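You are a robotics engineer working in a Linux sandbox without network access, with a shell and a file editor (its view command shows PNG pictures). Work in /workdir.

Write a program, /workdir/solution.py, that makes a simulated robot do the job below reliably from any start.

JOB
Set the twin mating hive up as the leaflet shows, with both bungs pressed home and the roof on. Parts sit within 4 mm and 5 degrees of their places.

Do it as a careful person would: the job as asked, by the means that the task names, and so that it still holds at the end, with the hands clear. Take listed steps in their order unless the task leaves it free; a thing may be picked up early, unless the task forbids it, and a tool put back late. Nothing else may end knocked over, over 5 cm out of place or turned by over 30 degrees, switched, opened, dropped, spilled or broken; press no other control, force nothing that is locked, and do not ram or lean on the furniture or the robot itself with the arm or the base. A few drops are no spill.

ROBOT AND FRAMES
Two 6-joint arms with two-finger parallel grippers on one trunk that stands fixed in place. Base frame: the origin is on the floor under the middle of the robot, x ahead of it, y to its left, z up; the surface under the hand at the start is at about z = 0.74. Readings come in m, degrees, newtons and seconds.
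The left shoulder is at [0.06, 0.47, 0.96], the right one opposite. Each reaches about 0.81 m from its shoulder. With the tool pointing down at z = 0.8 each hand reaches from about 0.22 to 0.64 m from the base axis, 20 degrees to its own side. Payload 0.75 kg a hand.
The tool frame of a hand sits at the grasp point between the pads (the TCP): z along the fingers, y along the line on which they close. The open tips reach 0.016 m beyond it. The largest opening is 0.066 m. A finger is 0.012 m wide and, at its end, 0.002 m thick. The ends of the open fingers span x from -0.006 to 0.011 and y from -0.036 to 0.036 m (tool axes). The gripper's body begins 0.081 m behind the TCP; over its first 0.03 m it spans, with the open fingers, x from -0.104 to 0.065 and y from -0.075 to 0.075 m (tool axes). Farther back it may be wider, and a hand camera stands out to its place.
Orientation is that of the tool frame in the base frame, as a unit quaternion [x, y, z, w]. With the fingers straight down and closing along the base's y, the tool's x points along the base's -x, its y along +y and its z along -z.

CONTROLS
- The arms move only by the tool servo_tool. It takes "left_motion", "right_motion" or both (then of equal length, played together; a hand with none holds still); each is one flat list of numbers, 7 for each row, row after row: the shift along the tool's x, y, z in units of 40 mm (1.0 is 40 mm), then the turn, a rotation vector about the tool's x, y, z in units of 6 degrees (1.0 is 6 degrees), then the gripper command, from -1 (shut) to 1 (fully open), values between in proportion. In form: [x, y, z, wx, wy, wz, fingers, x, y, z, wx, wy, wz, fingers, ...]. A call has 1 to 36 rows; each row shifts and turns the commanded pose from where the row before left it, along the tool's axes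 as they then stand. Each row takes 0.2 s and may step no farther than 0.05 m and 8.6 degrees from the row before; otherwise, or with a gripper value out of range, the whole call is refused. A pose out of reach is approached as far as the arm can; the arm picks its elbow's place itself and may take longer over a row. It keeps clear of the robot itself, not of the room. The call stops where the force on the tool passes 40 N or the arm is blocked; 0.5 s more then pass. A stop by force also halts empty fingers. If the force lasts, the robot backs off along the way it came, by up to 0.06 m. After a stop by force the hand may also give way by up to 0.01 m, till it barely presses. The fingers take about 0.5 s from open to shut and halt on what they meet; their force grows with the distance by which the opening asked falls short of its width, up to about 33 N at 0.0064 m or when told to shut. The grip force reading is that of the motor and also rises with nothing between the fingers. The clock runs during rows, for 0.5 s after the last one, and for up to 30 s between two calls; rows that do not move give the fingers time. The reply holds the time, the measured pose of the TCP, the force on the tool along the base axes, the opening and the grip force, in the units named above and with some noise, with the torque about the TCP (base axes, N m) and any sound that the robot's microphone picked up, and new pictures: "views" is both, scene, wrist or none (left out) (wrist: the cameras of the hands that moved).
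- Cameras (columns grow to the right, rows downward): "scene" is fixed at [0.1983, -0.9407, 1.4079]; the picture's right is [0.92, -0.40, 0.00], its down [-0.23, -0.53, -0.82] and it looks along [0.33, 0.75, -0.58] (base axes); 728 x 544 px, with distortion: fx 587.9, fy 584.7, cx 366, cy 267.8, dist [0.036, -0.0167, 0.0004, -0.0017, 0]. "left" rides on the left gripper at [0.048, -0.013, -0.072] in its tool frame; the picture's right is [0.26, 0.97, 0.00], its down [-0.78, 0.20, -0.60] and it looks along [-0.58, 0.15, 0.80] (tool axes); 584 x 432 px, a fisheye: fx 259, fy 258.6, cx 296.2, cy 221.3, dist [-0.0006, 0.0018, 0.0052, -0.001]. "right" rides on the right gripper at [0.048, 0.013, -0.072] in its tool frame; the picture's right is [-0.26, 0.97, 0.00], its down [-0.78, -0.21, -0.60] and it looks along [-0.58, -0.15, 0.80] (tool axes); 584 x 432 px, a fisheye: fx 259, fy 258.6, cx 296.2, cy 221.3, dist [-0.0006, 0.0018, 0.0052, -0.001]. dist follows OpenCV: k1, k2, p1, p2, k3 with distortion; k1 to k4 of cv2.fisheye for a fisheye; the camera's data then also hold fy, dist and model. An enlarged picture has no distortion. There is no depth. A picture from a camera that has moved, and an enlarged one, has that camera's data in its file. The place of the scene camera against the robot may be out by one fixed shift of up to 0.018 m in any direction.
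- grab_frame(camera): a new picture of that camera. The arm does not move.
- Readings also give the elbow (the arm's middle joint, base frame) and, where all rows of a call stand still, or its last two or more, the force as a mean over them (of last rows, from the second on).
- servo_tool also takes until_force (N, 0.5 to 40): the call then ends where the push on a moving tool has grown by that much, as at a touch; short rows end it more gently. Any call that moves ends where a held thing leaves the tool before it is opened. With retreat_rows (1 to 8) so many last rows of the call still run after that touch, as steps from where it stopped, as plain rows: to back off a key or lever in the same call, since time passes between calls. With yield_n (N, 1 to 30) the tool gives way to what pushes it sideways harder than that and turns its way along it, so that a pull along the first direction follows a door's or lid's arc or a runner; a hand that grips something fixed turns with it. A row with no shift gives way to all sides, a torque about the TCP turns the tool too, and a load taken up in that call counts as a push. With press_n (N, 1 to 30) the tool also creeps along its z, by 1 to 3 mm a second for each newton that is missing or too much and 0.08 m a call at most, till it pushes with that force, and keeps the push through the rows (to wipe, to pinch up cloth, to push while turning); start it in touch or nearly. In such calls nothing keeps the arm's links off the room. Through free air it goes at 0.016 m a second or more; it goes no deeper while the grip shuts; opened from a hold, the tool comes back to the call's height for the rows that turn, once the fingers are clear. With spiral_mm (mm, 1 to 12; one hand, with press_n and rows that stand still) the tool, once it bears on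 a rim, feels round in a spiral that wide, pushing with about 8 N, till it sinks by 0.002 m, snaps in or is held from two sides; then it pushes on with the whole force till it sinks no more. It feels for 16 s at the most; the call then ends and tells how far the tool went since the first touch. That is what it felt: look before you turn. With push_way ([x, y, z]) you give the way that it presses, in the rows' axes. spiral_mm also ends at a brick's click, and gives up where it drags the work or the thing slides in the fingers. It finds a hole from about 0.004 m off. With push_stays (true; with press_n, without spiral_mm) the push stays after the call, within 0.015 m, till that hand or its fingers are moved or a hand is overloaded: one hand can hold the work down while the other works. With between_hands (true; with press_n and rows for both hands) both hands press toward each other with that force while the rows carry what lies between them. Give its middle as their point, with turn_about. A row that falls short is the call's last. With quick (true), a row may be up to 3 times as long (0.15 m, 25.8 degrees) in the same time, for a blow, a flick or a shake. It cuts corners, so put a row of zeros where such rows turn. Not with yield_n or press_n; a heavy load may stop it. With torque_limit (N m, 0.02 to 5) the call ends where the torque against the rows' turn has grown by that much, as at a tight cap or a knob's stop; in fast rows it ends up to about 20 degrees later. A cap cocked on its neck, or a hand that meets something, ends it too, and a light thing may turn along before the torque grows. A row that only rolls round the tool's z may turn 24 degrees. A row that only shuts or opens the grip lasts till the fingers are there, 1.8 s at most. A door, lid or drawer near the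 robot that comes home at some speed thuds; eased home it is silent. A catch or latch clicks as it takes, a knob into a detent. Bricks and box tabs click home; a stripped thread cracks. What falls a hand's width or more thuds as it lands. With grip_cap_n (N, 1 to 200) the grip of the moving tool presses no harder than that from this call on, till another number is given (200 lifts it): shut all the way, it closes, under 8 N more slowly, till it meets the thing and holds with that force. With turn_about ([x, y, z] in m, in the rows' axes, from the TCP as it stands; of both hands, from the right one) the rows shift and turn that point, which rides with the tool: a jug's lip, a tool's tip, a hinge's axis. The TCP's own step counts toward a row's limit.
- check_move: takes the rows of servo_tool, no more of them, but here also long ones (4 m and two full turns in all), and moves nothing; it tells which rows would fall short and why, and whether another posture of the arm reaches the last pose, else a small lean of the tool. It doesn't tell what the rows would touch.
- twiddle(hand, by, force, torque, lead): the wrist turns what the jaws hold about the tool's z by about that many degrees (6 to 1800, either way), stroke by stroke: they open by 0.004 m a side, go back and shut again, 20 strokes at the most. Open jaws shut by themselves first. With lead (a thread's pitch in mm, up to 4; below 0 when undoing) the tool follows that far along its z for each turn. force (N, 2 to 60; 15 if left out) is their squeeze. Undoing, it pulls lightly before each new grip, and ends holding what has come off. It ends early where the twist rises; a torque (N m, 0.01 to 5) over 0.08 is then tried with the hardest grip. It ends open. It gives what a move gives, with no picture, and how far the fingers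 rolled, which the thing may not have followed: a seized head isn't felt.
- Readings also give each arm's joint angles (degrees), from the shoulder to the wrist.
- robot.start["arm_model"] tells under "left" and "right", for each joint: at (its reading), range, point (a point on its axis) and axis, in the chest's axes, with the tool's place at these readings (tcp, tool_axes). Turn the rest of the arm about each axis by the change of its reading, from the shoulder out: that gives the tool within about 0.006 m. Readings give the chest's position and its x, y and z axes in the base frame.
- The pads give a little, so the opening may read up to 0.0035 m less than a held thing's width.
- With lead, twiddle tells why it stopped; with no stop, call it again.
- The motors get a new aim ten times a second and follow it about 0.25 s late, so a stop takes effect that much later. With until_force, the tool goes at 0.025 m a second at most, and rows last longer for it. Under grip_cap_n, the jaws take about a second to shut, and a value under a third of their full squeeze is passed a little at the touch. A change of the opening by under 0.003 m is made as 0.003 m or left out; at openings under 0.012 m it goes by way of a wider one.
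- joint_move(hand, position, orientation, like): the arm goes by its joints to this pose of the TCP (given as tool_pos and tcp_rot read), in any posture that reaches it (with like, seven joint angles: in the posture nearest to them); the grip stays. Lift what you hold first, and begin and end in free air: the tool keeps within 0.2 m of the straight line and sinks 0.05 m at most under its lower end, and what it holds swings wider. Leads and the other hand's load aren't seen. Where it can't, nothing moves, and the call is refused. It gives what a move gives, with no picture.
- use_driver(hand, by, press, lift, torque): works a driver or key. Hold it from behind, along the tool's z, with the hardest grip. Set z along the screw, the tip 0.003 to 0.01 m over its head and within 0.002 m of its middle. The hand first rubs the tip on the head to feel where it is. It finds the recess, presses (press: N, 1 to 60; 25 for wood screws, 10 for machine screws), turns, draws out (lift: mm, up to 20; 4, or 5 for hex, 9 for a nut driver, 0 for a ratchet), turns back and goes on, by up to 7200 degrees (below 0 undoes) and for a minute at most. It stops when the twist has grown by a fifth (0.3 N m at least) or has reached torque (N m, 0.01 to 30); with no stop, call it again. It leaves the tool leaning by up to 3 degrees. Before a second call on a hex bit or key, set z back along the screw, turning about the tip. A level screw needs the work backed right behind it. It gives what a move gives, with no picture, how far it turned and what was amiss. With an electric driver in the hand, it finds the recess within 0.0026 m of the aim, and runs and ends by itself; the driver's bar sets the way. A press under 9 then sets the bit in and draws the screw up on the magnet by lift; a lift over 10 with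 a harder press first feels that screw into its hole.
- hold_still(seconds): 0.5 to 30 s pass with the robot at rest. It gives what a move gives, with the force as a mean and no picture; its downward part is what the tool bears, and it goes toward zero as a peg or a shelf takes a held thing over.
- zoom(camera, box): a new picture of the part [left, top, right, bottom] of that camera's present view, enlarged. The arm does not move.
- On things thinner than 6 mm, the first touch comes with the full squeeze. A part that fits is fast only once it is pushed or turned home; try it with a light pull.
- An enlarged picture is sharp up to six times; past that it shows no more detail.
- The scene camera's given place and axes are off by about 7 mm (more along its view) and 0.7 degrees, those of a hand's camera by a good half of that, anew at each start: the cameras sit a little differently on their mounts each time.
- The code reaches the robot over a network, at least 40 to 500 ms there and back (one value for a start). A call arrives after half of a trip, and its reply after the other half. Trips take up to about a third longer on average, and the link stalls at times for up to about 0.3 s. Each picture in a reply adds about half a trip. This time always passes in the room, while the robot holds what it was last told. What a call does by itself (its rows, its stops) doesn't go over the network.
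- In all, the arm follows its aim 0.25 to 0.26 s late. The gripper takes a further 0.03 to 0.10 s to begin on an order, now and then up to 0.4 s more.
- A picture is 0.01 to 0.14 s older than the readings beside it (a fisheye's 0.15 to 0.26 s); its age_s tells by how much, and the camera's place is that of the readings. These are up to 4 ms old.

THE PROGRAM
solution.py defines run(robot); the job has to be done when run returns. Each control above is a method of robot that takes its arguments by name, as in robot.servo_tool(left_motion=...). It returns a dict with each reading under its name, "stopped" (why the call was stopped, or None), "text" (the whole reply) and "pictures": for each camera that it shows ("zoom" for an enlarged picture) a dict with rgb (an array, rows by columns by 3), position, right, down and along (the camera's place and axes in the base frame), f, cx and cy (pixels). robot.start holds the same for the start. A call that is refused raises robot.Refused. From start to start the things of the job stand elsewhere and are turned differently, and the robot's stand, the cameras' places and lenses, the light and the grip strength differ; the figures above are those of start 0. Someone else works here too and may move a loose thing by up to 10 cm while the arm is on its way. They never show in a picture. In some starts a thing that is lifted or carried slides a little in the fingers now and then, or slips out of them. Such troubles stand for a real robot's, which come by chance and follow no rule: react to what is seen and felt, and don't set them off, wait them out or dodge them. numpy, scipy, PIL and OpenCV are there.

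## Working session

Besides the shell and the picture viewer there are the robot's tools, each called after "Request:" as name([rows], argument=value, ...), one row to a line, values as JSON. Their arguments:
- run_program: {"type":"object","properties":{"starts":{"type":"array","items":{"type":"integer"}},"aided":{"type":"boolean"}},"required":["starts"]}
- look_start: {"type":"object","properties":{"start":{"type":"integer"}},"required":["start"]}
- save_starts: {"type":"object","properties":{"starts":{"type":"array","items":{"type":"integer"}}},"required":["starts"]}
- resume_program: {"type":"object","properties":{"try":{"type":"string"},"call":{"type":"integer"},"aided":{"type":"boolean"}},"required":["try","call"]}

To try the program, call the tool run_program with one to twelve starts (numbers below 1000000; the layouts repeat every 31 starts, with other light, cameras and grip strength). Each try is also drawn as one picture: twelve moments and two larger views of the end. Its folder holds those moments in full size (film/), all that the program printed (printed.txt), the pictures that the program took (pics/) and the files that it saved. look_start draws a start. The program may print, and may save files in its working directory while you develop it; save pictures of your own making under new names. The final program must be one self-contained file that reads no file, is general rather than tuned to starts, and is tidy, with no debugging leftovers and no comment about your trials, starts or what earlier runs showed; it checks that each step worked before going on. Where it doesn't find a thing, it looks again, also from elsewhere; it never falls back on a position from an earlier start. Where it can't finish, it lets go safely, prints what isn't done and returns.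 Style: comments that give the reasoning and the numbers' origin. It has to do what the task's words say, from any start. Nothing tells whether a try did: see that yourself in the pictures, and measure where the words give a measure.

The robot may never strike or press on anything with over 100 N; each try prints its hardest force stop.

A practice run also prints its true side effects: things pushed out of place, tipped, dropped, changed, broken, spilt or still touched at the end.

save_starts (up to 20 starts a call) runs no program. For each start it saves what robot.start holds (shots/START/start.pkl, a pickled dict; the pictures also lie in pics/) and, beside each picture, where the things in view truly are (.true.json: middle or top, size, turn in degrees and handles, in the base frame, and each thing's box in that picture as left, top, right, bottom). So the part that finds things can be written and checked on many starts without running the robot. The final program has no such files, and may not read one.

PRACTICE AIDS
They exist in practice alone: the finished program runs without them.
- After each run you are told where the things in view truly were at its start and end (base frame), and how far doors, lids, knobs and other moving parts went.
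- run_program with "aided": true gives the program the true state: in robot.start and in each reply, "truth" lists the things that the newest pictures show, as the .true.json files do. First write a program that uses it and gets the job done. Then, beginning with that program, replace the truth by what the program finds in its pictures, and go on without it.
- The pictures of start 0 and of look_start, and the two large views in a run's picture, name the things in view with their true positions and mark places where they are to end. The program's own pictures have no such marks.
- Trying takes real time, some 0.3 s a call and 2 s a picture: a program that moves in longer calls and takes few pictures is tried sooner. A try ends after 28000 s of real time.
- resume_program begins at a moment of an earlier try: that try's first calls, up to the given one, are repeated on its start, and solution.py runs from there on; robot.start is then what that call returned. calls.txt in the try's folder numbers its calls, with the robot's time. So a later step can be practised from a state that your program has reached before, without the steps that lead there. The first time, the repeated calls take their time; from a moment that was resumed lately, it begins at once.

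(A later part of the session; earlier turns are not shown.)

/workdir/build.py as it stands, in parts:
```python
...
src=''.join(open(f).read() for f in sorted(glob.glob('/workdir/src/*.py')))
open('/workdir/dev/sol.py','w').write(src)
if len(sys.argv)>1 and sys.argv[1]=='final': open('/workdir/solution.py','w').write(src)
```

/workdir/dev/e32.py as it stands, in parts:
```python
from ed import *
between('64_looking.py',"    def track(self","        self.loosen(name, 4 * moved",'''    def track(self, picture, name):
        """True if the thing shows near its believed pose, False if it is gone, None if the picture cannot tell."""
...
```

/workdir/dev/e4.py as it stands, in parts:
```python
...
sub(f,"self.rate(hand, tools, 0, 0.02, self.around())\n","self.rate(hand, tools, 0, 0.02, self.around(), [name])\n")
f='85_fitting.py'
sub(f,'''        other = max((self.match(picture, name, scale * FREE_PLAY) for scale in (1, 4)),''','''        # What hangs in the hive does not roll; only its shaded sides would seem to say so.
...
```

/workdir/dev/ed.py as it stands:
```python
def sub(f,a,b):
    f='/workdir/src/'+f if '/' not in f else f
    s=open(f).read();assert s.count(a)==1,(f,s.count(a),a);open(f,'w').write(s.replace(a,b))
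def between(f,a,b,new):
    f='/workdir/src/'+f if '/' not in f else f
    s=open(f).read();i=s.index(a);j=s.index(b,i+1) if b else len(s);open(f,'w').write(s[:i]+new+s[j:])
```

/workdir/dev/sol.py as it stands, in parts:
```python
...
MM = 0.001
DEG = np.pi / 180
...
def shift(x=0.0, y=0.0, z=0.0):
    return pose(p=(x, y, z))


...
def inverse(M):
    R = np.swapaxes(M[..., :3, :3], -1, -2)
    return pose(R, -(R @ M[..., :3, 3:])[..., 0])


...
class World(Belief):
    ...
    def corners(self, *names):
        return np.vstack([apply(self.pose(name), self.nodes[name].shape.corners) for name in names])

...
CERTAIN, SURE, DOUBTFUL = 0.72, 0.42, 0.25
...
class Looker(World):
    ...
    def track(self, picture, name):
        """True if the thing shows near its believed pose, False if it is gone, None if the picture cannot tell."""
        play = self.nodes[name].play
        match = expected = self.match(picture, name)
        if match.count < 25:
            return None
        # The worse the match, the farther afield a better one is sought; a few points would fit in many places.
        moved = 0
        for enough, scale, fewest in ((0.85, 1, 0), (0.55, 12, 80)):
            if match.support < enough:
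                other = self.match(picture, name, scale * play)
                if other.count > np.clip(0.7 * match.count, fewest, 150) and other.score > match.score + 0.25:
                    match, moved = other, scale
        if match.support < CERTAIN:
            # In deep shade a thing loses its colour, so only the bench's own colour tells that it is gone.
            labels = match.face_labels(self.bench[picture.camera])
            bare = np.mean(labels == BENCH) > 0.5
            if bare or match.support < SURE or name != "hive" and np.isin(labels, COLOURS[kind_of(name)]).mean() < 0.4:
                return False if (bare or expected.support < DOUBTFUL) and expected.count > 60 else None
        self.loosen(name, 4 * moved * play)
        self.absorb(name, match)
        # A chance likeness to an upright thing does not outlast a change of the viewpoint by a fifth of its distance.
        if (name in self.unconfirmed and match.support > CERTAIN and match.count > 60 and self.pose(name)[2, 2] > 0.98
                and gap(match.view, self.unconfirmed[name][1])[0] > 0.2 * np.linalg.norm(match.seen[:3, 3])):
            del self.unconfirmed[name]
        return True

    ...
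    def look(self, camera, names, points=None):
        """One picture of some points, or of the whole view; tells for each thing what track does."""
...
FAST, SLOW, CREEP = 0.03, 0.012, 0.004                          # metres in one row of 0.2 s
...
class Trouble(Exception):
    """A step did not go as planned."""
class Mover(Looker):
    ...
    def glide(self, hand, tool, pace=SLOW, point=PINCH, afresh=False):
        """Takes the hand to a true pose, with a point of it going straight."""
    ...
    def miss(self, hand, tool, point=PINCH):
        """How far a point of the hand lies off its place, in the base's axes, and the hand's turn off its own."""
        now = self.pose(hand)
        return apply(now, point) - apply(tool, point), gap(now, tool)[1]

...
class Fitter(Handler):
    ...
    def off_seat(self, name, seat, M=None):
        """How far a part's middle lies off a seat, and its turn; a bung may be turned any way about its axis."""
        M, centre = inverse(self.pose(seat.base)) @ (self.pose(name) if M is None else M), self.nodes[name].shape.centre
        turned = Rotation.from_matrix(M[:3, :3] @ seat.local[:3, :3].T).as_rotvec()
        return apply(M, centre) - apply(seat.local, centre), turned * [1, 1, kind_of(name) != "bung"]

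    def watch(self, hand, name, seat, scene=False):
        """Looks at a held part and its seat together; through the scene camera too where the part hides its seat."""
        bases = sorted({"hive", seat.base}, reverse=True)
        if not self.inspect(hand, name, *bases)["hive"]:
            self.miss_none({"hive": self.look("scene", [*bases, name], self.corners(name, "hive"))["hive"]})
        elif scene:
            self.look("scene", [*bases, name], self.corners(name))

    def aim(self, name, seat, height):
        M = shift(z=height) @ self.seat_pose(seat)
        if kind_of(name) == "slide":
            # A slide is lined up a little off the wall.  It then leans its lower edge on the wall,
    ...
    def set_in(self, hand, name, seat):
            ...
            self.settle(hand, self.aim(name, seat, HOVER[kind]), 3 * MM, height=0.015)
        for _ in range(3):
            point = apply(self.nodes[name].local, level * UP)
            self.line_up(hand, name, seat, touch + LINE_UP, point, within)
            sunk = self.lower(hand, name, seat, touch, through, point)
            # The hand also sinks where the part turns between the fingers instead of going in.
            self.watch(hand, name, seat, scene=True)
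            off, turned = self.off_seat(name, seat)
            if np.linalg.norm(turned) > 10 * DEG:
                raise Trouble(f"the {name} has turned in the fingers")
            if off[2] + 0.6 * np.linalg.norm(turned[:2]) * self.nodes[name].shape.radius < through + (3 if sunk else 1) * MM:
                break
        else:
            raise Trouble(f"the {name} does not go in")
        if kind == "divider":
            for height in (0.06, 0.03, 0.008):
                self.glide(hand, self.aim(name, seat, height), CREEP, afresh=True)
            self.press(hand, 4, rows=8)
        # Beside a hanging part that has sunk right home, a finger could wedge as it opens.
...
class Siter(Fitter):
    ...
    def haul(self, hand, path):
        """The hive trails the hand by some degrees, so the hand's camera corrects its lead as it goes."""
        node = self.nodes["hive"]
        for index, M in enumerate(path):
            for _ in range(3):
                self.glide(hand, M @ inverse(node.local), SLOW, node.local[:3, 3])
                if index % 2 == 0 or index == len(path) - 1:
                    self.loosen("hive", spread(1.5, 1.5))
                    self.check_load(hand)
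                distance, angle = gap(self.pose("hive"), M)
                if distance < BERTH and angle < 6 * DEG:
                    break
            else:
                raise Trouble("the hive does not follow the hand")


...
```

```bash
cd /workdir && dev/seg 033_start22 84 121 | grep "CONFIRM\|LOSE\|enter\|SEEK\|slide 2\|find.*slide\|CLOSEUP\|LETGO" | cut -c1-170; dev/seg 033_start25 1 71 | grep "CONFIRM\|LOSE\|SEEK\|enter.*bung\|CLOSEUP" | cut -c1-150
```

```text
 LETGO #87 q(-4 59 55 31 50 115) F(-7 0 4) w11.1
   track #92 scene slide 2 False s0.04/-2.11 n84 s0.05/-2.01 n79 s0.35/-0.78 n51
   track #93 scene slide 2 False s0.04/-2.12 n450 s0.07/-2.02 n450 s0.06/-1.95 n394
 LOSE #93 slide 2
SEEK ['slide 2']
   find #96 scene f730 slide: [s0.74 f0.99 m6.91 n70 (370 -248)] [s0.69 f1.00 m6.22 n61 (373 -253)] [s0.64 f1.00 m5.92 n42 (373 -268)]
   find #97 scene f4408 slide: [s0.62 f0.93 m6.60 n433 (380 -241)] [s0.66 f1.00 m6.24 n429 (364 -262)] [s0.69 f0.95 m5.95 n422 (373 -242)]
 enter slide 2 (378.5 -243.5 746.5)(63.0 -2.6 -6.4)
CONFIRM #97 slide 2
CLOSEUP #100 slide 2 left
   track #101 left slide 2 False s0.20/-1.55 n102 s0.24/-1.38 n104 s0.14/-1.72 n103
 LOSE #101 slide 2
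   find #102 left f257 slide: [s0.87 f0.91 m7.05 n126 (385 -237)] [s0.88 f0.87 m6.88 n95 (412 -240)] [s0.83 f0.95 m6.88 n115 (400 -235)]
   find #103 left f1506 slide: [s0.77 f0.86 m6.94 n327 (406 -236)] [s0.63 f0.83 m6.43 n394 (417 -248)] [s0.61 f0.82 m6.40 n444 (417 -248)]
 enter slide 2 (405.5 -235.4 791.9)(-17.5 55.5 124.3)
CONFIRM #103 slide 2
CLOSEUP #107 slide 2 right
   track #108 right slide 2 False s0.12/-1.73 n143 s0.15/-1.61 n144 s0.42/-0.57 n144
 LOSE #108 slide 2
   find #109 right f257 slide: [s0.77 f0.98 m7.25 n83 (367 -251)] [s0.62 f0.99 m5.95 n71 (361 -258)] [s0.59 f0.77 m5.73 n61 (370 -252)]
   find #110 right f1528 slide: [s0.59 f0.99 m6.41 n273 (362 -255)] [s0.35 f0.95 m5.41 n201 (367 -250)] [s0.28 f0.90 m5.01 n389 (398 -251)]
 enter slide 2 (362.6 -255.7 747.9)(75.4 -2.0 4.1)
CONFIRM #110 slide 2
CLOSEUP #112 slide 2 right
   track #113 right slide 2 False s0.06/-1.87 n113 s0.23/-1.37 n98 s0.14/-1.81 n139
 LOSE #113 slide 2
   find #114 right f257 slide: [s0.52 f0.96 m5.24 n131 (398 -237)] [s0.61 f0.79 m5.21 n100 (404 -231)] [s0.49 f0.90 m5.11 n122 (380 -258)]
   find #115 right f1335 slide: [s0.76 f0.94 m6.93 n450 (390 -237)] [s0.74 f0.97 m6.70 n450 (394 -240)] [s0.70 f0.94 m6.40 n450 (401 -237)]
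 enter slide 2 (390.0 -237.4 805.2)(19.3 26.7 150.8)
CONFIRM #115 slide 2
CLOSEUP #117 slide 2 right
   track #118 right slide 2 True s0.77/1.25 n182 s0.74/1.18 n185 d (0.1 0.1 0.5) (-0.1 -0.3 -0.1)
 LOSE #118 slide 2
   find #119 right f257 slide: [s0.77 f0.99 m6.85 n185 (390 -239)] [s0.77 f0.99 m6.84 n185 (390 -239)] [s0.59 f0.93 m6.08 n157 (404 -244)]
   find #120 right f1309 slide: [s0.93 f1.00 m7.93 n450 (390 -238)] [s0.93 f1.00 m7.93 n450 (390 -238)] [s0.92 f1.00 m7.92 n450 (390 -238)]
 enter slide 2 (390.2 -238.1 803.9)(19.1 27.0 150.4)
 enter bung 1 (593.7 -226.2 740.0)(17.2 -0.0 0.0)
SEEK ['bung 2']
 enter bung 2 (628.3 -90.1 740.0)(30.2 0.0 -0.0)
CONFIRM #48 slide 1
CLOSEUP #50 slide 1 right
 LOSE #51 slide 1
CONFIRM #53 slide 2
CLOSEUP #55 slide 2 right
 LOSE #56 slide 2
CONFIRM #58 bung 1
CLOSEUP #60 bung 1 right
 LOSE #61 bung 1
 enter bung 1 (606.9 -225.4 740.0)(-8.9 -0.0 0.0)
CONFIRM #63 bung 2
CLOSEUP #65 bung 2 right
 LOSE #66 bung 2
 enter bung 2 (629.0 -87.8 740.0)(20.6 0.0 0.0)
```

```bash
cd /workdir && cat > /tmp/e.py <<'E'
import sys;sys.path.insert(0,'/workdir/dev')
from ed import *
sub('85_fitting.py','''            self.look("scene", [*bases, name], self.corners(name))

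''','''            self.look("scene", [*bases, name], self.corners(name))
        if np.linalg.norm(self.off_seat(name, seat)[1]) > 13 * DEG:
            raise Trouble(f"the {name} has turned in the fingers")

''')
sub('85_fitting.py','''            if np.linalg.norm(turned) > 10 * DEG:
                raise Trouble(f"the {name} has turned in the fingers")
''','')
sub('64_looking.py','''        for enough, scale, fewest in ((0.85, 1, 0), (0.55, 12, 80)):
''','''        # The hive's long edges match even after it was pushed along them.
        for enough, scale, fewest in ((0.85, 1, 0), (CERTAIN if name == "hive" else 0.55, 12, 80)):
''')
sub('88_siting.py','''                self.glide(hand, M @ inverse(node.local), SLOW, node.local[:3, 3])
''','''                # The bench sets the height: the hand gives way to it, at a little under its own 1.3 N per mm.
                aim = M @ inverse(node.local)
                rise = self.miss(hand, aim)[0][2] + 0.5 * MM * self.arms[hand].force[2]
                self.glide(hand, shift(z=rise) @ aim, SLOW, node.local[:3, 3])
''')
E
python /tmp/e.py; python build.py; awk '{l=length($0); if(l>120)a++; if(l>130)b++; if(l>140)c++} END{print a,b,c,NR}' dev/sol.py; cat src/00_head.py src/10_geometry.py; sed -n 1,99p src/30_arms.py
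```

```text
71 10  2883
"""Sets up the twin mating hive as its leaflet shows."""

import collections
import contextlib
import functools
import itertools

import cv2
import numpy as np
from scipy.sparse import csr_matrix
from scipy.sparse.csgraph import dijkstra
from scipy.spatial import ConvexHull
from scipy.spatial.distance import cdist
from scipy.spatial.transform import Rotation


# ---------------------------------------------------------------------------------------------
# Rigid motions.  A pose is a 4 x 4 matrix; a small motion is (shift, rotation vector).
# ---------------------------------------------------------------------------------------------

MM = 0.001
DEG = np.pi / 180
UP = np.array([0.0, 0.0, 1.0])


def unit(v):
    v = np.asarray(v, float)
    return v / np.maximum(np.linalg.norm(v, axis=-1, keepdims=True), 1e-12)


def pose(R=None, p=None):
    """A pose, or a stack of poses, from rotations and places."""
    R = np.eye(3) if R is None else np.asarray(R, float)
    p = np.zeros(3) if p is None else np.asarray(p, float)
    M = np.zeros(np.broadcast_shapes(R.shape[:-2], p.shape[:-1]) + (4, 4))
    M[..., :3, :3], M[..., :3, 3], M[..., 3, 3] = R, p, 1
    return M


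def turn(axis, angle):
    """Rotation(s) about the x (0), y (1) or z (2) axis."""
    c, s = np.cos(angle), np.sin(angle)
    R = np.zeros(np.shape(angle) + (3, 3))
    i, j = (axis + 1) % 3, (axis + 2) % 3
    R[..., axis, axis], R[..., i, i], R[..., j, j], R[..., i, j], R[..., j, i] = 1, c, c, -s, s
    return R


def shift(x=0.0, y=0.0, z=0.0):
    return pose(p=(x, y, z))


def standing(x, y, z, yaw):
    """The pose of an upright thing."""
    return pose(turn(2, yaw), np.stack(np.broadcast_arrays(x, y, z), -1))


HALF_TURN = standing(0, 0, 0, np.pi)


def yaw_of(M):
    return np.arctan2(M[..., 1, 0], M[..., 0, 0])


def wrap(angle):
    return (angle + np.pi) % (2 * np.pi) - np.pi


def inverse(M):
    R = np.swapaxes(M[..., :3, :3], -1, -2)
    return pose(R, -(R @ M[..., :3, 3:])[..., 0])


def apply(M, points):
    return points @ np.swapaxes(M[..., :3, :3], -1, -2) + M[..., None, :3, 3].reshape(
        M.shape[:-2] + (1,) * (np.ndim(points) > 1) + (3,))


def motion(d):
    """The pose that a shift and a rotation vector describe."""
    d = np.asarray(d, float)
    return pose(Rotation.from_rotvec(d[..., 3:]).as_matrix(), d[..., :3])


def difference(A, B):
    """The motion, in A's own axes, that takes A to B."""
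    D = inverse(A) @ B
    return np.concatenate([D[..., :3, 3], Rotation.from_matrix(D[..., :3, :3]).as_rotvec()], -1)


def gap(A, B):
    """Distance and angle between two poses."""
    d = difference(A, B)
    return np.linalg.norm(d[..., :3], axis=-1), np.linalg.norm(d[..., 3:], axis=-1)


def blend(A, B, fractions):
    """Poses on the straight way from A to B."""
    return A @ motion(np.outer(fractions, difference(A, B)))


def skew(v):
    return np.cross(np.eye(3), v)


def adjoint(M):
    """Turns a small motion in M's own axes into the same motion in the base frame."""
    R = M[:3, :3]
    return np.block([[R, skew(M[:3, 3]) @ R], [np.zeros((3, 3)), R]])


# ---------------------------------------------------------------------------------------------
# The arms.  Lengths and ranges are those of robot.start["arm_model"]; the six angles here are
# waist, shoulder, elbow, forearm roll, wrist bend and wrist roll, with the same signs on both
# sides.  The hand's sizes come from its description and from its outline in the pictures.
# ---------------------------------------------------------------------------------------------

HANDS = ("left", "right")
SIDE = {"left": -1, "right": 1}
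OTHER_HAND = {"left": "right", "right": "left"}
UPPER_ARM, FOREARM, HAND_LENGTH = np.array([0.05955, 0, 0.3]), 0.3, 0.1997
JOINT_AXES = (2, 1, 1, 2, 1, 2)
# The elbow stays clear of the stretched arm and the wrist clear of the straight one: at both the
# robot cannot follow small steps.
LOWEST, HIGHEST = np.radians([-150, -95, 28, -165, 10, -168]), np.radians([150, 68.5, 165, 165, 120, 168])
FULL_OPENING = 0.066
PINCH = np.array([4.6, 0, 12.0]) * MM       # the middle of the fingertips' pads, in the tool frame
FINGERTIP = np.array([4.6, 0, 15.5]) * MM


def shoulder(hand):
    return np.array([0.06, -0.47 * SIDE[hand], 0.96])


def links(angles, hand):
    """The frames behind each of the six joints and, last, the tool's."""
    angles = np.asarray(angles, float)
    steps = (shoulder(hand), np.zeros(3), UPPER_ARM, FOREARM * UP, np.zeros(3), np.zeros(3))
    frames, M = [], np.eye(4)
    for joint, step in enumerate(steps):
        M = M @ pose(turn(JOINT_AXES[joint], angles[..., joint]), step)
        frames.append(M)
    return frames + [M @ shift(z=HAND_LENGTH)]


def forward(angles, hand):
    return links(angles, hand)[-1]


def solve(tool, hand):
    """Joint angles for tool poses: elbow up, wrist bent downwards.  Too far a pose gives a straight arm."""
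    wrist = tool[..., :3, 3] - tool[..., :3, 2] * HAND_LENGTH - shoulder(hand)
    upper, crook = np.linalg.norm(UPPER_ARM), np.arctan2(UPPER_ARM[0], UPPER_ARM[2])
    bend = np.arccos(np.clip(((wrist ** 2).sum(-1) - upper ** 2 - FOREARM ** 2) / (2 * upper * FOREARM), -1, 1))
    waist = np.arctan2(wrist[..., 1], wrist[..., 0])
    lean = (np.arctan2(np.hypot(wrist[..., 0], wrist[..., 1]), wrist[..., 2])
            - np.arctan2(FOREARM * np.sin(bend), upper + FOREARM * np.cos(bend)) - crook)
    W = np.swapaxes(turn(2, waist) @ turn(1, lean + bend + crook), -1, -2) @ tool[..., :3, :3]
    return np.stack([waist, lean, bend + crook, np.arctan2(W[..., 1, 2], W[..., 0, 2]),
                     np.arccos(np.clip(W[..., 2, 2], -1, 1)), np.arctan2(W[..., 2, 1], -W[..., 2, 0])], -1)


def jacobian(angles, hand):
    """The tool's small motion, in its own axes, for a small turn of each joint."""
    frames = links(angles, hand)
    back = inverse(frames[-1])
    return np.stack([adjoint(back @ M)[:, 3 + axis] for M, axis in zip(frames, JOINT_AXES)], 1)


def levers(angles, hand):
    """The lever that the hand's weight has about each joint."""
    frames = links(angles, hand)
    return np.array([np.cross(frames[6][:3, 3] - M[:3, 3], -UP) @ M[:3, axis] for M, axis in zip(frames, JOINT_AXES)])


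def make_robot_shapes():
    """A finger has y = 0 at its pad and grows outwards.  Only its three measured outlines are matched."""
    a, b, c, e = np.array([(9.69, 0.25, 15.52), (-0.37, -0.11, 14.68), (-19.62, 5.12, -40), (15.5, 14.61, -15)])
    blade = [(np.array([a, b, c, e, (9, 2, 14), (-0.4, 2, 14), (-19.6, 25, -40), (17, 6, -40), (17, 25, -40)]), DARK)]
    knuckle = block(-20, 19, 6, 36, -75, -24, DARK)
    steps = block(-3, 11, 0, 5, 7, 15.5, DARK) + block(-7, 13, 0, 9, -3, 7, DARK) + block(-14, 17, 0, 18, -24, -3, DARK)
    shapes = {}
    for side in (-1, 1):
        flip = np.array([1, side, 1])
        outlines = [(p * flip, (p + (q - p) * share) * flip) for p, q, share in ((a, b, 1), (b, c, 0.7), (a, e, 0.8))]
        shapes[side] = Shape(*([(corners * flip, paint) for corners, paint in part + knuckle] for part in (blade, steps)),
                             edges=outlines)
        # The fingers go into narrow gaps, so their tapering ends get a probe every 5 mm of each edge.
        taper = Shape([(blade[0][0] * flip, DARK)])
        near_tip = taper.points[(taper.ranks < 0.2) & (taper.points[:, 2] > -22 * MM)]
        shapes[side].probes = np.vstack([shapes[side].probes, near_tip])
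    shapes["palm"] = Shape(block(-35, 35, -77, 77, -105, -75, DARK) + block(-106, -30, -25, 25, -140, -81, DARK)
                           + block(-38, 38, -38, 38, -235, -105, DARK), edges=[])
    shapes["camera"] = Shape(prism([(40, -70), (56, -66), (68, -82), (60, -100), (35, -100)], -28, 28, DARK), edges=[])
    shapes["forearm"] = Shape(block(-28, 28, -40, 40, -320, 10, DARK), edges=[])
    shapes["upper arm"] = Shape(block(-28, 28, -45, 45, 0, 325, DARK) + block(28, 80, -45, 45, 270, 325, DARK)
                                + block(-60, 60, -65, 65, -60, 50, DARK), edges=[])
    # The plate and the two pedestals, as large as check_move shows the robot to shun them.
    shapes["mount"] = Shape(block(-100, 178, -600, 600, 700, 850, DARK)
                            + mirrored(block(-52, 172, 358, 582, 850, 935, DARK), "y"), edges=[])
    return shapes


def wrist_reach(angles):
    """How far out the wrist is from the waist's axis."""
    return (UPPER_ARM[0] * np.cos(angles[..., 1]) + UPPER_ARM[2] * np.sin(angles[..., 1])
            + FOREARM * np.sin(angles[..., 1] + angles[..., 2]))
```

```bash
cd /workdir && cat src/40_belief.py; sed -n 1,94p src/50_vision.py; cat src/62_search.py
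```

```text
# ---------------------------------------------------------------------------------------------
# What is believed about the world: one Kalman filter over the cameras, the hands and the things.
# Every picture tells only where a thing lies as seen from a camera; the filter shares that out.
# ---------------------------------------------------------------------------------------------

def spread(shift_mm, turn_deg):
    """A covariance from standard deviations, each one number or one for each axis."""
    return np.diag(np.r_[np.ones(3) * shift_mm * MM, np.ones(3) * turn_deg * DEG] ** 2)


class Node:
    """A pose relative to a parent node or to the base, or else a plain list of constants."""

    def __init__(self, parent, local, index, shape):
        self.parent, self.local, self.index, self.shape = parent, local, index, shape

    def correct(self, step):
        self.local = self.local @ motion(step) if self.local.ndim == 2 else self.local + step


class Belief:
    def __init__(self):
        self.nodes, self.cov, self.imagined = {}, np.zeros((0, 0)), {}

    def add(self, name, parent, local, cov, shape=None):
        """Sets a node anew, forgetting all that tied it to the others."""
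        if name in self.nodes:
            index = self.nodes[name].index
        else:
            index, self.cov = slice(len(self.cov), len(self.cov) + len(cov)), np.pad(self.cov, (0, len(cov)))
        self.nodes[name] = Node(parent, local, index, shape)
        self.cov[index], self.cov[:, index] = 0, 0
        self.cov[index, index] = cov

    def pose(self, name):
        if name is None:
            return np.eye(4)
        node = self.nodes[name]
        return self.imagined[name] if name in self.imagined else self.pose(node.parent) @ node.local

    @contextlib.contextmanager
    def imagining(self, poses):
        """For planning: some nodes lie elsewhere for a while."""
        before, self.imagined = self.imagined, self.imagined | poses
        try:
            yield
        finally:
            self.imagined = before

    def slope(self, name):
        """How the filter's errors move a node, as a small motion in the base frame."""
        if name is None:
            return np.zeros((6, len(self.cov)))
        node = self.nodes[name]
        J = self.slope(node.parent)
        J[:, node.index] = adjoint(self.pose(name))
        return J

    def relative(self, name, frame):
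        """A node's pose in another's frame, and how the filter's errors move it in its own axes."""
        M = self.pose(name)
        return inverse(self.pose(frame)) @ M, adjoint(inverse(M)) @ (self.slope(name) - self.slope(frame))

    def doubt(self, name, frame):
        H = self.relative(name, frame)[1]
        return H @ self.cov @ H.T

    def update(self, H, surprise, noise):
        gain = np.linalg.solve(H @ self.cov @ H.T + noise, H @ self.cov).T
        rest = np.eye(len(self.cov)) - gain @ H
        self.cov = rest @ self.cov @ rest.T + gain @ noise @ gain.T
        step = gain @ surprise
        for node in self.nodes.values():
            node.correct(step[node.index])

    def loosen(self, name, cov):
        index = self.nodes[name].index
        self.cov[index, index] += cov

    def attach(self, name, parent):
        """Hands a node over to another parent without moving it."""
        node = self.nodes[name]
        node.local, H = self.relative(name, parent)
        node.parent = parent
        self.carry(name, H)

    def carry(self, name, H):
        """The node's error becomes H times the filter's errors."""
        change = np.eye(len(self.cov))
        change[self.nodes[name].index] = H
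        self.cov = change @ self.cov @ change.T


# ---------------------------------------------------------------------------------------------
# Seeing.  A thing's edges are drawn into the picture where they are expected; along a line across
# each of them the program looks for the change of colour that the shapes predict there.
# ---------------------------------------------------------------------------------------------

# Each paint's mean brightness, red against green and yellow against blue, all as logarithms and
# relative to the bench: a camera's colour cast drops out of such differences.
TINTS = np.array([
    (0.00, 0.00, 0.00), (0.08, -0.37, -0.15), (0.38, -0.17, 0.05), (-0.20, -0.11, 0.02), (0.06, -0.085, 0.09),
    (-0.15, -0.14, 0.22), (0.30, -0.28, -0.19), (0.30, -0.13, 0.55), (0.25, -0.32, -0.26), (-0.05, -0.32, -0.15),
    (-0.40, -0.29, -0.23), (0.10, -0.29, -0.20), (-0.15, -0.60, -0.80)], np.float32)
TINT_AXES = np.array([(1 / 3, 1 / 3, 1 / 3), (1, -1, 0), (0.5, 0.5, -1)], np.float32)
USUAL_BENCH = np.array([4.7, 0.32, 0.26])
NO_EDGE = np.log(0.1)       # one edge point in ten fails to show even where the pose is right


class Picture:
    """An enlarged picture, which is a pinhole view with its camera's own axes."""

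    def __init__(self, data, camera):
        self.camera, self.f = camera, data["f"]
        self.middle = np.array([data["cx"], data["cy"]]) - 0.5
        self.rgb = cv2.GaussianBlur(data["rgb"].astype(np.float32), (0, 0), 0.7)
        self.size = np.array(self.rgb.shape[1::-1])

    def project(self, points):
        return self.middle + self.f * points[..., :2] / np.maximum(points[..., 2:], 1e-3)

    def rays(self, pixels):
        return np.concatenate([(pixels - self.middle) / self.f, np.ones_like(pixels[..., :1])], -1)

    def inside(self, pixels, margin=3):
        return ((pixels > margin) & (pixels < self.size - 1 - margin)).all(-1)

    def colours(self, pixels):
        return cv2.remap(self.rgb, pixels.astype(np.float32), None, cv2.INTER_LINEAR, borderMode=cv2.BORDER_REPLICATE)


def tint(rgb):
    return np.log(rgb + 1) @ TINT_AXES.T


def bench_tint(rgb, before, leeway):
    """The bench is the one big red surface: its tint is the commonest one within a leeway of the last known."""
    tints = tint(cv2.resize(rgb.astype(np.float32), (80, 60), interpolation=cv2.INTER_AREA)).reshape(-1, 3)
    near = tints[np.linalg.norm(tints[:, 1:] - before[1:], axis=1) < leeway]
    if len(near) < 0.04 * len(tints):
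        return before
    alike = cdist(near[::10, 1:], near[:, 1:]) < 0.04
    return np.median(near[alike[alike.sum(1).argmax()]], axis=0)


def paint_labels(rgb, bench):
    """Each pixel's likeliest paint.  Every paint is tried at several brightnesses, for a bright one clips."""
    paints = np.repeat([BENCH, GREEN, WOOD, BROWN, CORK, WAX, WHITE, YELLOW, SLATE, DARK, BLUE], 5)
    lights = np.tile([-0.5, -0.25, 0, 0.25, 0.5], len(paints) // 5)
    logs = np.linalg.solve(TINT_AXES, (bench + TINTS[paints] + np.outer(lights, [1, 0, 0])).T).T
    means = tint(np.minimum(np.exp(logs), 254)) - bench
    # The stronger a hue, the more it varies.
    weights = (np.array([0.13, 0.025, 0.02]) + abs(TINTS[paints] - TINTS[OTHER]) * [0, 0.06, 0.12]) ** -2
    terms = np.c_[weights, -2 * weights * means, (weights * means ** 2).sum(1) + (lights / 0.25) ** 2].astype(np.float32)
    labels = np.zeros(rgb.shape[:2], np.uint8)
    for row, tints in enumerate(tint(rgb) - bench.astype(np.float32)):
        misfit = np.c_[tints ** 2, tints, np.ones(len(tints), np.float32)] @ terms.T
        labels[row] = np.where(misfit.min(1) < 25, paints[misfit.argmin(1)], OTHER)
    return labels


def trace(bodies, view, rays):
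    """Depth, body (-1 for the bench), paint and normal where rays from a camera first hit."""
    near = np.maximum(rays @ view[2, :3] / (TABLE_Z - view[2, 3]), 1e-3)
    body, normal = np.full(len(rays), -1), np.tile(UP, (len(rays), 1))
    spots = view[:2, 3] + rays @ view[:2, :3].T / near[:, None]
    paint = np.where(((spots > SURE_BENCH[0]) & (spots < SURE_BENCH[1])).all(1), BENCH, OTHER)
    directions = unit(rays)
    for index, (shape, M) in enumerate(bodies):
        back = inverse(M) @ view
        centre = (shape.centre - back[:3, 3]) @ back[:3, :3]
        beyond = centre @ centre - shape.radius ** 2
        close = np.flatnonzero(directions @ centre > (np.sqrt(beyond) if beyond > 0 else -np.inf))
        if len(close):
            hit, face = shape.cast(back[:3, 3], rays[close] @ back[:3, :3].T)
            first = hit > near[close]
            close, face = close[first], face[first]
            near[close], body[close], paint[close] = hit[first], index, shape.paints[face]
            normal[close] = shape.normals[face] @ M[:3, :3].T
    return 1 / near, body, paint, normal


def density(x, sigma):
    return np.exp(-0.5 * ((x / sigma) ** 2).sum(-1)) / np.prod(np.sqrt(2 * np.pi) * sigma, axis=-1)



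# ---------------------------------------------------------------------------------------------
# Finding a thing whose place is unknown: poses are proposed where its colours show and no known
# thing explains them, and the best few are put to the test of the edges.
# ---------------------------------------------------------------------------------------------

# The labels that a kind's pixels mostly get, and those that they may get, lit or in shade.
MAIN_COLOURS = {"hive": (GREEN,), "roof": (SLATE,), "leaflet": (WHITE,), "flask": (BLUE,), "cover": (WOOD,),
                "feeder": (WHITE,), "slide": (YELLOW,), "bung": (CORK,), "frame": (WOOD, WAX), "full rack": (WOOD, WAX),
                **dict.fromkeys(("divider", "standing divider", "rack", "divider stand", "slide stand"), (BROWN, CORK))}
COLOURS = {kind: main + {"hive": (WOOD, BROWN), "roof": (GREEN, WOOD, BROWN, CORK, WHITE), "flask": (DARK,),
                         "leaflet": (SLATE, GREEN, WOOD, DARK), "feeder": (SLATE, DARK), "slide": (WAX,), "bung": (BROWN,),
                         "cover": (BROWN, CORK)}.get(kind, (WOOD, BROWN, CORK) + (YELLOW,) * (WAX in main))
           for kind, main in MAIN_COLOURS.items()}
EXPLAINED = BLUE + 1


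def level_spread(M, along_mm, up_mm, tip_deg, yaw_deg):
    """A covariance in a thing's own axes from spreads along and across the bench."""
    R = np.kron(np.eye(2), M[:3, :3])
    return R.T @ spread([along_mm, along_mm, up_mm], [tip_deg, tip_deg, yaw_deg]) @ R


class Search:
    """Looks through one picture for things that the world does not hold yet."""

    def __init__(self, world, picture):
        self.world, self.picture = world, picture
        self.labels = paint_labels(cv2.GaussianBlur(picture.rgb, (0, 0), 0.8), world.bench[picture.camera])

    def map_bench(self):
        """Notes where on the bench's plane its colour shows."""
        view = self.world.pose(f"{self.picture.camera} camera")
        seen = apply(inverse(view), BENCH_GRID.reshape(-1, 3))
        pixels = self.picture.project(seen)
        shown = np.flatnonzero(self.picture.inside(pixels) & (seen[:, 2] > 0.05))
        bare = cv2.medianBlur((self.labels == BENCH).astype(np.uint8), 5)[tuple(np.rint(pixels[shown]).astype(int).T[::-1])]
        found = np.zeros(BENCH_GRID.shape[:2], np.uint8)
        found.flat[shown] = bare
        self.world.bench_seen |= cv2.morphologyEx(found, cv2.MORPH_OPEN, np.ones((3, 3), np.uint8)) > 0

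    def unexplained(self, view):
        labels = self.labels.copy()
        for name in self.world.things:
            if name in self.world.seated and "hive" in self.world.missing:
                continue
            seen = inverse(view) @ self.world.pose(name)
            mask = np.zeros(labels.shape, np.uint8)
            for corners, _ in self.world.nodes[name].shape.pieces:
                points = apply(seen, corners * MM)
                if points[:, 2].min() > 0.02:
                    cv2.fillConvexPoly(mask, cv2.convexHull(np.rint(self.picture.project(points)).astype(np.int32)), 1)
            mask = cv2.dilate(mask, np.ones((5, 5), np.uint8))
            labels[(mask > 0) & np.isin(labels, COLOURS[kind_of(name)])] = EXPLAINED
        return np.pad(labels, 1, constant_values=EXPLAINED)

    def propose(self, kind, count, any_side=False, height=0.0):
        """Poses at which the thing's silhouette is filled with its colours and ringed by others.

        It stands upright, or lies on any side; with a height it leans or lies on something up to so high.
        """
        picture, rng, shape = self.picture, self.world.rng, self.world.shapes[kind]
        view = self.world.pose(f"{picture.camera} camera")
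        labels = self.unexplained(view)
        low, high = self.world.bench_span(SURE_BENCH) + (shape.high - shape.low).min() / 3 * np.array([[1], [-1]])
        inner_score, outer_score = np.full(EXPLAINED + 1, -1.0), np.full(EXPLAINED + 1, 0.3)
        inner_score[[DARK, EXPLAINED]], outer_score[[BENCH, DARK, EXPLAINED]] = -0.1, (0.6, 0.1, 0.2)
        main, inner = list(MAIN_COLOURS[kind]), shape.samples
        inner_score[list(COLOURS[kind])], outer_score[main] = 0.6, -0.6
        inner_score[main] = 1
        angles = np.arange(12) * np.pi / 6
        ways = np.stack([np.cos(angles), np.sin(angles)], 1)

        def label_at(pixels):
            x, y = np.clip(np.rint(pixels).astype(int) + 1, 0, picture.size + 1).T
            return labels[y, x].T

        def rate(poses):
            seen = inverse(view) @ poses
            hull = picture.project(apply(seen, shape.hull))
            rim = np.take_along_axis(hull, (hull @ ways.T).argmax(1)[..., None], 1)
            step = (2 + 0.004 * picture.f / np.maximum(seen[:, 2, 3], 0.03))[:, None, None]
            ring = np.concatenate([rim + step * ways, (rim + np.roll(rim, 1, 1) + step * (ways + np.roll(ways, 1, 0))) / 2], 1)
            spots = apply(poses, shape.centre[None])[:, 0, :2]
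            off_bench = np.maximum(np.maximum(low - spots, spots - high), 0).sum(1)
            return (inner_score[label_at(picture.project(apply(seen, inner)))].mean(1) + outer_score[label_at(ring)].mean(1)
                    - 20 * off_bench)

        def rested(R, lift):
            return TABLE_Z + lift - (R[:, 2] @ shape.hull.T).min(1)

        patches = cv2.erode(np.isin(labels, main).astype(np.uint8), np.ones((2, 2), np.uint8))
        rows, columns = np.nonzero(patches)
        if not len(rows):
            return []
        # Small patches get more than their share of seeds, so that a big one cannot crowd them out.
        crowd = cv2.blur(patches.astype(np.float32), (41, 41))[rows, columns] ** -0.7
        tries = 12000
        seeds = rng.choice(len(rows), tries, p=crowd / crowd.sum())
        rays = picture.rays(np.stack([columns[seeds], rows[seeds]], 1) - 1.0) @ view[:3, :3].T
        yaws = rng.uniform(-np.pi, np.pi, tries) / (8 if kind == "leaflet" else 1)      # the leaflet faces its reader
        R, lift, wobble = turn(2, yaws), height * rng.uniform(0, 1, tries) ** 2, 0.3 * bool(height)
        if any_side:
            R = Rotation.from_rotvec(rng.normal(size=(tries, 3)) * wobble).as_matrix() @ R
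            R = R @ shape.rests[rng.choice(len(shape.rests), tries, p=shape.rest_odds)]
        spot = (R @ inner[rng.choice(len(inner), tries), :, None])[..., 0]
        place = view[:3, 3] + rays * ((rested(R, lift) + spot[:, 2] - view[2, 3]) / rays[:, 2])[:, None] - spot
        good = (rays[:, 2] < 0) & ((place[:, :2] > low - shape.radius) & (place[:, :2] < high + shape.radius)).all(1)
        poses, lift = pose(R, place)[good], lift[good]
        if not len(poses):
            return []
        rating = rate(poses)
        # The best seeds go on, but only so many from one place.
        best, taken = [], collections.Counter()
        for i in np.argsort(-rating)[:3000]:
            cell = tuple(poses[i, :2, 3] // shape.radius)
            taken[cell] += 1
            if taken[cell] <= (60 if any_side else 12) and len(best) < 200:
                best.append(i)
        poses, lift, rating = poses[best], lift[best], rating[best]
        for scale in np.geomspace(1, 0.15, 40):
            turns = rng.normal(size=(len(poses), 3)) * scale * [wobble, wobble, 0.3 - shape.radius * 0.8]
            R = Rotation.from_rotvec(turns).as_matrix() @ poses[:, :3, :3]
            place = apply(poses, shape.centre) - R @ shape.centre + rng.normal(size=(len(poses), 3)) * scale * shape.radius / 7
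            place[:, 2] = rested(R, lift)
            trial = rate(pose(R, place))
            poses[trial > rating], rating = pose(R, place)[trial > rating], np.maximum(trial, rating)
        chosen = []
        for i in np.argsort(-rating):
            if rating[i] > max(0.3, rating.max() - 0.45) and len(chosen) < count and all(
                    not self.world.alike(kind, poses[i], other) for other in chosen):
                chosen.append(poses[i])
        return chosen

    def test(self, kind, M, doubts, tumbled):
        """The match near a guess, which has doubts in height, tilt and turn; its merit tells how likely it is the thing."""
        world, camera, shape = self.world, f"{self.picture.camera} camera", self.world.shapes[kind]
        # Whatever is in the hive has gone along with it.
        with world.imagining({"hive": M} if kind == "hive" else {}):
            view, others = world.pose(camera), world.bodies()
        # Along the bench the guess itself is the doubt; in height and tilt the camera's is, too.
        H = level_spread(M, 0, 1 / MM, 1 / DEG, 0) @ adjoint(inverse(M)) @ world.slope(camera)
        cov = level_spread(M, 3 + 35 * shape.radius, *doubts) + H @ world.cov @ H.T
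        match = Match(self.picture, shape, inverse(view) @ M, cov, view, others, world.rng, tries=40)
        match.found, match.merit = view @ match.seen, -np.inf
        known = any(np.linalg.norm(world.middle(name) - apply(match.found, shape.centre)) < 0.012
                    for name in world.things if kind_of(name) == kind)
        # Each time that a pose has proved wrong, it needs a score higher by one.
        strikes = sum(other_kind == kind and world.alike(kind, other, match.found) for other_kind, other in world.phantoms)
        if match.count >= 20 and not known and (not strikes or match.score > strikes):
            match.filled = np.isin(match.face_labels(world.bench[self.picture.camera]), COLOURS[kind]).mean()
            match.credible = world.lying_odds(shape, match.found) if tumbled else 1
            # A pose that hides most of the thing behind others fits too easily, so more edge points count for more.
            match.merit = match.score + np.log(match.count) / 2 + 2 * match.filled + match.credible - strikes
        return match

    def find(self, kind, tumbled, hints, places):
        """The best matches, best first.

        tumbled: it may lie any way up, and up to so high over the bench.  hints are rough guesses;
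        places are exact ones, made for the thing, and so are likelier than any other pose.
        """
        upright = (0.2, 0.1, 7)
        if tumbled:
            guesses = [(M, (3, 5, 7)) for M in hints] + [(M, (1, 2, 12)) for M in self.propose(kind, 10, True)]
            guesses += [(M, (3 + tumbled / MM / 2, 12, 12)) for M in self.propose(kind, 10, True, tumbled)]
        else:
            guesses = [(M, upright) for M in (*hints, *self.propose(kind, 8))]
        matches = sorted((self.test(kind, M, doubts, tumbled) for M, doubts in guesses), key=lambda match: -match.merit)
        # Turned half round, a thing keeps much of its outline.
        pivot = pose(p=self.world.shapes[kind].centre * [1, 0, 1])
        for match, axis in itertools.product(matches[:2], range(3) if tumbled else [2] * (kind == "hive")):
            flipped = match.found @ pivot @ pose(turn(axis, np.pi)) @ inverse(pivot)
            matches.append(self.test(kind, flipped, (6, 5, 7) if tumbled else upright, tumbled))
        for M in places:
            matches.append(self.test(kind, M, (0.5, 1, 1.5), tumbled))
            matches[-1].merit += self.world.alike(kind, M, matches[-1].found)
        return sorted((match for match in matches if np.isfinite(match.merit)), key=lambda match: -match.merit)
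```

```bash
cd /workdir && cp -r src bak/src_033b && for f in src/*.py; do awk -v f=$(basename $f .py | cut -c1-2) 'length($0)>120{print f":"NR":"$0}' $f; done
```

```text
20:94:        weight = np.average([corners.mean(0) * MM for corners, _ in pieces], 0, [ConvexHull(c).volume for c, _ in pieces])
20:175:    feeder = Shape(lugs + block(-52, 52, -16, 16, 0, 2.5, WHITE) + mirrored(block(-52, 52, 13.5, 16, 2.5, 80, WHITE), "y")
20:197:        "divider stand": Shape(block(-50, 50, -12, 12, 0, 8, BROWN) + mirrored(block(-35, 35, 3.5, 11.5, 8, 28.5, BROWN), "y")),
20:200:        "leaflet": Shape(prism([(0, 2), (150, 266), (153, 264), (4, 2)], -203, 203, WHITE) + block(0, 195, -203, 203, 0, 2, WHITE),
30:77:        shapes[side] = Shape(*([(corners * flip, paint) for corners, paint in part + knuckle] for part in (blade, steps)),
35:8:    """Points on the hand with their margins, which grow away from the fingertips: its turn is less sure than their place."""
35:60:            frames = [np.array([np.cross(y, down), y, down]).T @ turn(1, np.arange(0, 360, 7.5) * DEG) for y in (axis, -axis)]
35:83:            centres = HAND_BALLS[:, :3] + np.sign(HAND_BALLS[:, :3] * Y_AXIS) * (HAND_BALLS[:, 4] * widths[:, None] / 2)[..., None]
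35:84:            return np.swapaxes(centres @ np.swapaxes(tools[:, :3, :3], 1, 2) + tools[:, None, :3, 3], 0, 1).astype(np.float32)
50:63:    terms = np.c_[weights, -2 * weights * means, (weights * means ** 2).sum(1) + (lights / 0.25) ** 2].astype(np.float32)
50:142:        sigma = np.array([0.35, 0.018, 0.025]) + abs(expected) * [0, 0.25, 0.25] + abs(change[:, :1]) * [0.2, 0.04, 0.07]
50:145:        clutter = 0.6 * density(change, np.array([0.04, 0.012, 0.016])) + 0.4 * density(change, np.array([0.35, 0.12, 0.12]))
50:211:            scores, targets = (a[:, 0] for a in outline.nearest((slopes @ (guess - start))[:, None], noise[:, None, None]))
50:213:            guess = np.linalg.solve(slopes.T * weights @ slopes + np.eye(6), (weights * (targets + slopes @ start)) @ slopes)
50:218:        self.seen, self.count, self.support = outline.seen @ motion(root @ (guess - start)), outline.count, np.mean(scores > -0.5)
60:13:BENCH_GRID = np.stack(np.meshgrid(np.arange(0.15, 1.05, 0.01), np.arange(-0.9, 0.85, 0.01), TABLE_Z, indexing="ij"), -1)[:, :, 0]
60:136:        if abs(apply(M, shape.hull)[:, 2].min() - TABLE_Z) < 0.01 and (shape.rests[:, 2] @ M[2, :3]).max() > np.cos(12 * DEG):
60:160:        self.bench[camera] = bench_tint(picture.rgb, self.bench.get(camera, USUAL_BENCH), 0.06 if camera in self.bench else 0.15)
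62:13:                         "leaflet": (SLATE, GREEN, WOOD, DARK), "feeder": (SLATE, DARK), "slide": (WAX,), "bung": (BROWN,),
62:38:        bare = cv2.medianBlur((self.labels == BENCH).astype(np.uint8), 5)[tuple(np.rint(pixels[shown]).astype(int).T[::-1])]
62:84:            ring = np.concatenate([rim + step * ways, (rim + np.roll(rim, 1, 1) + step * (ways + np.roll(ways, 1, 0))) / 2], 1)
62:87:            return (inner_score[label_at(picture.project(apply(seen, inner)))].mean(1) + outer_score[label_at(ring)].mean(1)
62:125:            place = apply(poses, shape.centre) - R @ shape.centre + rng.normal(size=(len(poses), 3)) * scale * shape.radius / 7
62:137:        """The match near a guess, which has doubts in height, tilt and turn; its merit tells how likely it is the thing."""
62:150:        strikes = sum(other_kind == kind and world.alike(kind, other, match.found) for other_kind, other in world.phantoms)
64:22:          "slide": [Seat("slide stand", turned @ placed(x, 0, 8, -90) @ pose(turn(0, 3 * DEG)))       # its tab's weight tilts it
64:44:        return [seat for seat in seats if all(np.linalg.norm(self.seat_pose(seat)[:3, 3] - place) > 0.01 for place in taken)]
64:83:        in_hive = name != "hive" and "hive" in self.things and ground_gap(self.footprint(name), self.footprint("hive")) < -0.01
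64:97:            self.put(name, standing(M[0, 3], M[1, 3], TABLE_Z, yaw_of(M)), spread([50, 50, 0.3], [0.1, 0.1, 20]), LEVEL_PLAY)
64:131:        places, hints = [self.seat_pose(seat) for seat in seats if seat.base in self.things], [] if last is None else [last]
64:135:            return match.merit + (0 if last is None else match.found[2, :3] @ last[2, :3] / 4 - gap(match.found, last)[0] / 0.2)
64:190:            spots = apply(inverse(view) @ self.pose("hive"), np.linspace((-125, side * 87, 4), (125, side * 87, 4), 30) * MM)
70:9:SAG = np.radians([0, 2.1, 1, 2, 0.4, 0])                        # reading less command in the band's middle, per metre of lever
70:14:# In free air the joints' friction reads as an upward force between -4 and 8 N; beyond these the hand is caught, or bears on something.
70:61:        found = self.hand_bodies(self.pose(hand), arm.opening) + [(self.robot_shapes["forearm"], links(arm.angles, hand)[3])]
70:239:            room = np.minimum(*(clearance(pose(p=np.outer(share * sinking, -UP)) @ tools, probes, obstacles) for share in (0, 1)))
70:256:                drawn = [np.r_[angles[0], angles[1:3] + height * (DRAWN_IN - angles)[1:3], angles[3:]] for angles in (start, end)]
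70:267:        spots = np.stack(np.meshgrid(np.linspace(0.24, 0.8, 20), np.linspace(-0.7, 0.6, 40), TABLE_Z), -1).reshape(-1, 3)
70:272:            bodies = [(parts["upper arm"], frames[1]), (parts["forearm"], frames[3])] + self.hand_bodies(frames[6], FULL_OPENING)
75:24:        """Looks at things through the scene camera, at doubtful ones also enlarged; those that are gone become missing."""
75:76:        """Takes a close look at a thing that only one view has shown.  In doubt it is sought afresh; the two finds have to agree."""
75:116:                tool = None if self.arms[hand].load else self.view_from(hand, target, 0.3, self.rng.normal(size=3) - 2 * UP)
75:119:                    shown = self.in_view(view, spots, things + self.hand_bodies(tool, self.arms[hand].opening)[:2], 0.55)
80:54:        openings, movable = np.broadcast_to(openings, cost.shape), np.array([[name in loose] for name in ("bench", *names, "mount")])
80:58:            cost[some] += np.where(rooms > np.where(movable, MM, -2 * MM), (np.maximum(6 * MM - rooms, 0) / (4 * MM)) ** 2,
80:76:            cost[some] += self.rate(hand, M @ grips.tools[some], grips.widths[some] + 0.01, lift, self.around(name), loose)
80:139:        if self.rooms_for(self.pose(name) @ tool, self.arms[hand].opening, self.around(name)).min() < min(room, 0) - 4 * MM:
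80:225:        """Where a fingertip may begin to draw a thing each of some ways, and the costs: on its top, or behind it as a rake."""
80:232:        # Borne on from above, the thing stays upright while the finger's push, with friction, points well inside its foot.
80:239:        raking = np.where(ground_gap(self.footprint(name), footprint(spots[:, None])) > 0, (4 * aside[:, 0] / shape.radius) ** 2, np.inf)
80:256:            cost = cost[best] + sum(self.rate(hand, pose(p=share * some) @ tools, 0, 0.02, others) for share in (0.5, 1))
80:284:        spots = lying(shape, R, *(rng.choice(cells, count) - R @ shape.centre).T[:2]) if len(cells) else np.zeros((0, 4, 4))
80:297:                spots, costs = np.vstack([spots, stacked[gaps > 0.005]]), np.r_[costs, np.full(np.sum(gaps > 0.005), 5.0)]
80:376:        cost += 1 - M[:, 2, 2] + np.where((left[:, 1] - right[:, 1] > 0.24) & (np.minimum(left, right)[:, 2] > 0.98), 0, np.inf)
80:383:        return values[OTHER_HAND[giver]] + grips.costs + passing_cost(grips.beside(held[None], np.array([arm.width]))[0])
85:35:        costs = np.array([self.rate(hand, shift(z=DROP[kind]) @ self.seat_pose(seat) @ tools, openings, HOVER[kind], names, loose, leeway)
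85:50:            values = {hand: np.resize(value.reshape(len(likenesses(kind)), -1).min(0), len(value)) for hand, value in values.items()}
85:52:            values = {hand: np.minimum(values[hand], (grips.passing_costs + values[OTHER_HAND[hand]] + grips.costs).min(1))
85:81:            plans.append(self.plan_taking(name, {hand: np.minimum(values[hand], regrasps) for hand in HANDS}, self.loose(name)))
85:126:            lean, nearer = (np.interp(height / MM, (12, 28, 36, 41), values) for values in ((0, 5, 5, 5), (0, 2, 2, -2.5)))
85:139:        """Lowers a part through a narrows in short steps.  If it catches, it is pushed lightly, drawn to its place and swayed."""
85:152:                self.glide(hand, self.aim(name, seat, max(through - 3.5 * MM, before - 9 * MM)), CREEP, point, afresh=True)
85:176:            if off[2] + 0.6 * np.linalg.norm(turned[:2]) * self.nodes[name].shape.radius < through + (3 if sunk else 1) * MM:
88:19:        return grips.costs + self.rate(hand, self.pose(name) @ grips.tools, grips.widths + 0.01, self.lift_for(name), names)
88:48:                    far = np.min([np.linalg.norm(((sites @ seat)[:, :3, 3] - shoulder(hand))[:, :2], axis=1) for hand in HANDS], axis=0)
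88:64:                        cost[near] += np.where(clearance(poses[near], grips.probes[::3], self.solids(self.fixed())) > 0.01, 0, np.inf)
88:70:        """For footprints of the hive: the room that they leave for a hand that takes a thing or, failing that, touches it."""
88:72:        tools = np.vstack([self.pose(name) @ grips.tools[self.taking_costs(hand, name, self.fixed()) < 8] for hand in HANDS])
88:98:        prices = np.array([CLEARING if np.isfinite(self.plan_taking(name, None, self.loose(name)).cost) else 15 * CLEARING
88:107:        graph = csr_matrix((np.concatenate(weights), (np.concatenate(sources), np.concatenate(targets))), (cells.size,) * 2)
90:130:        left = [kind for kind, seats in SEATS.items() if sum(kind_of(name) == kind for name in builder.seated) < len(seats)]
```

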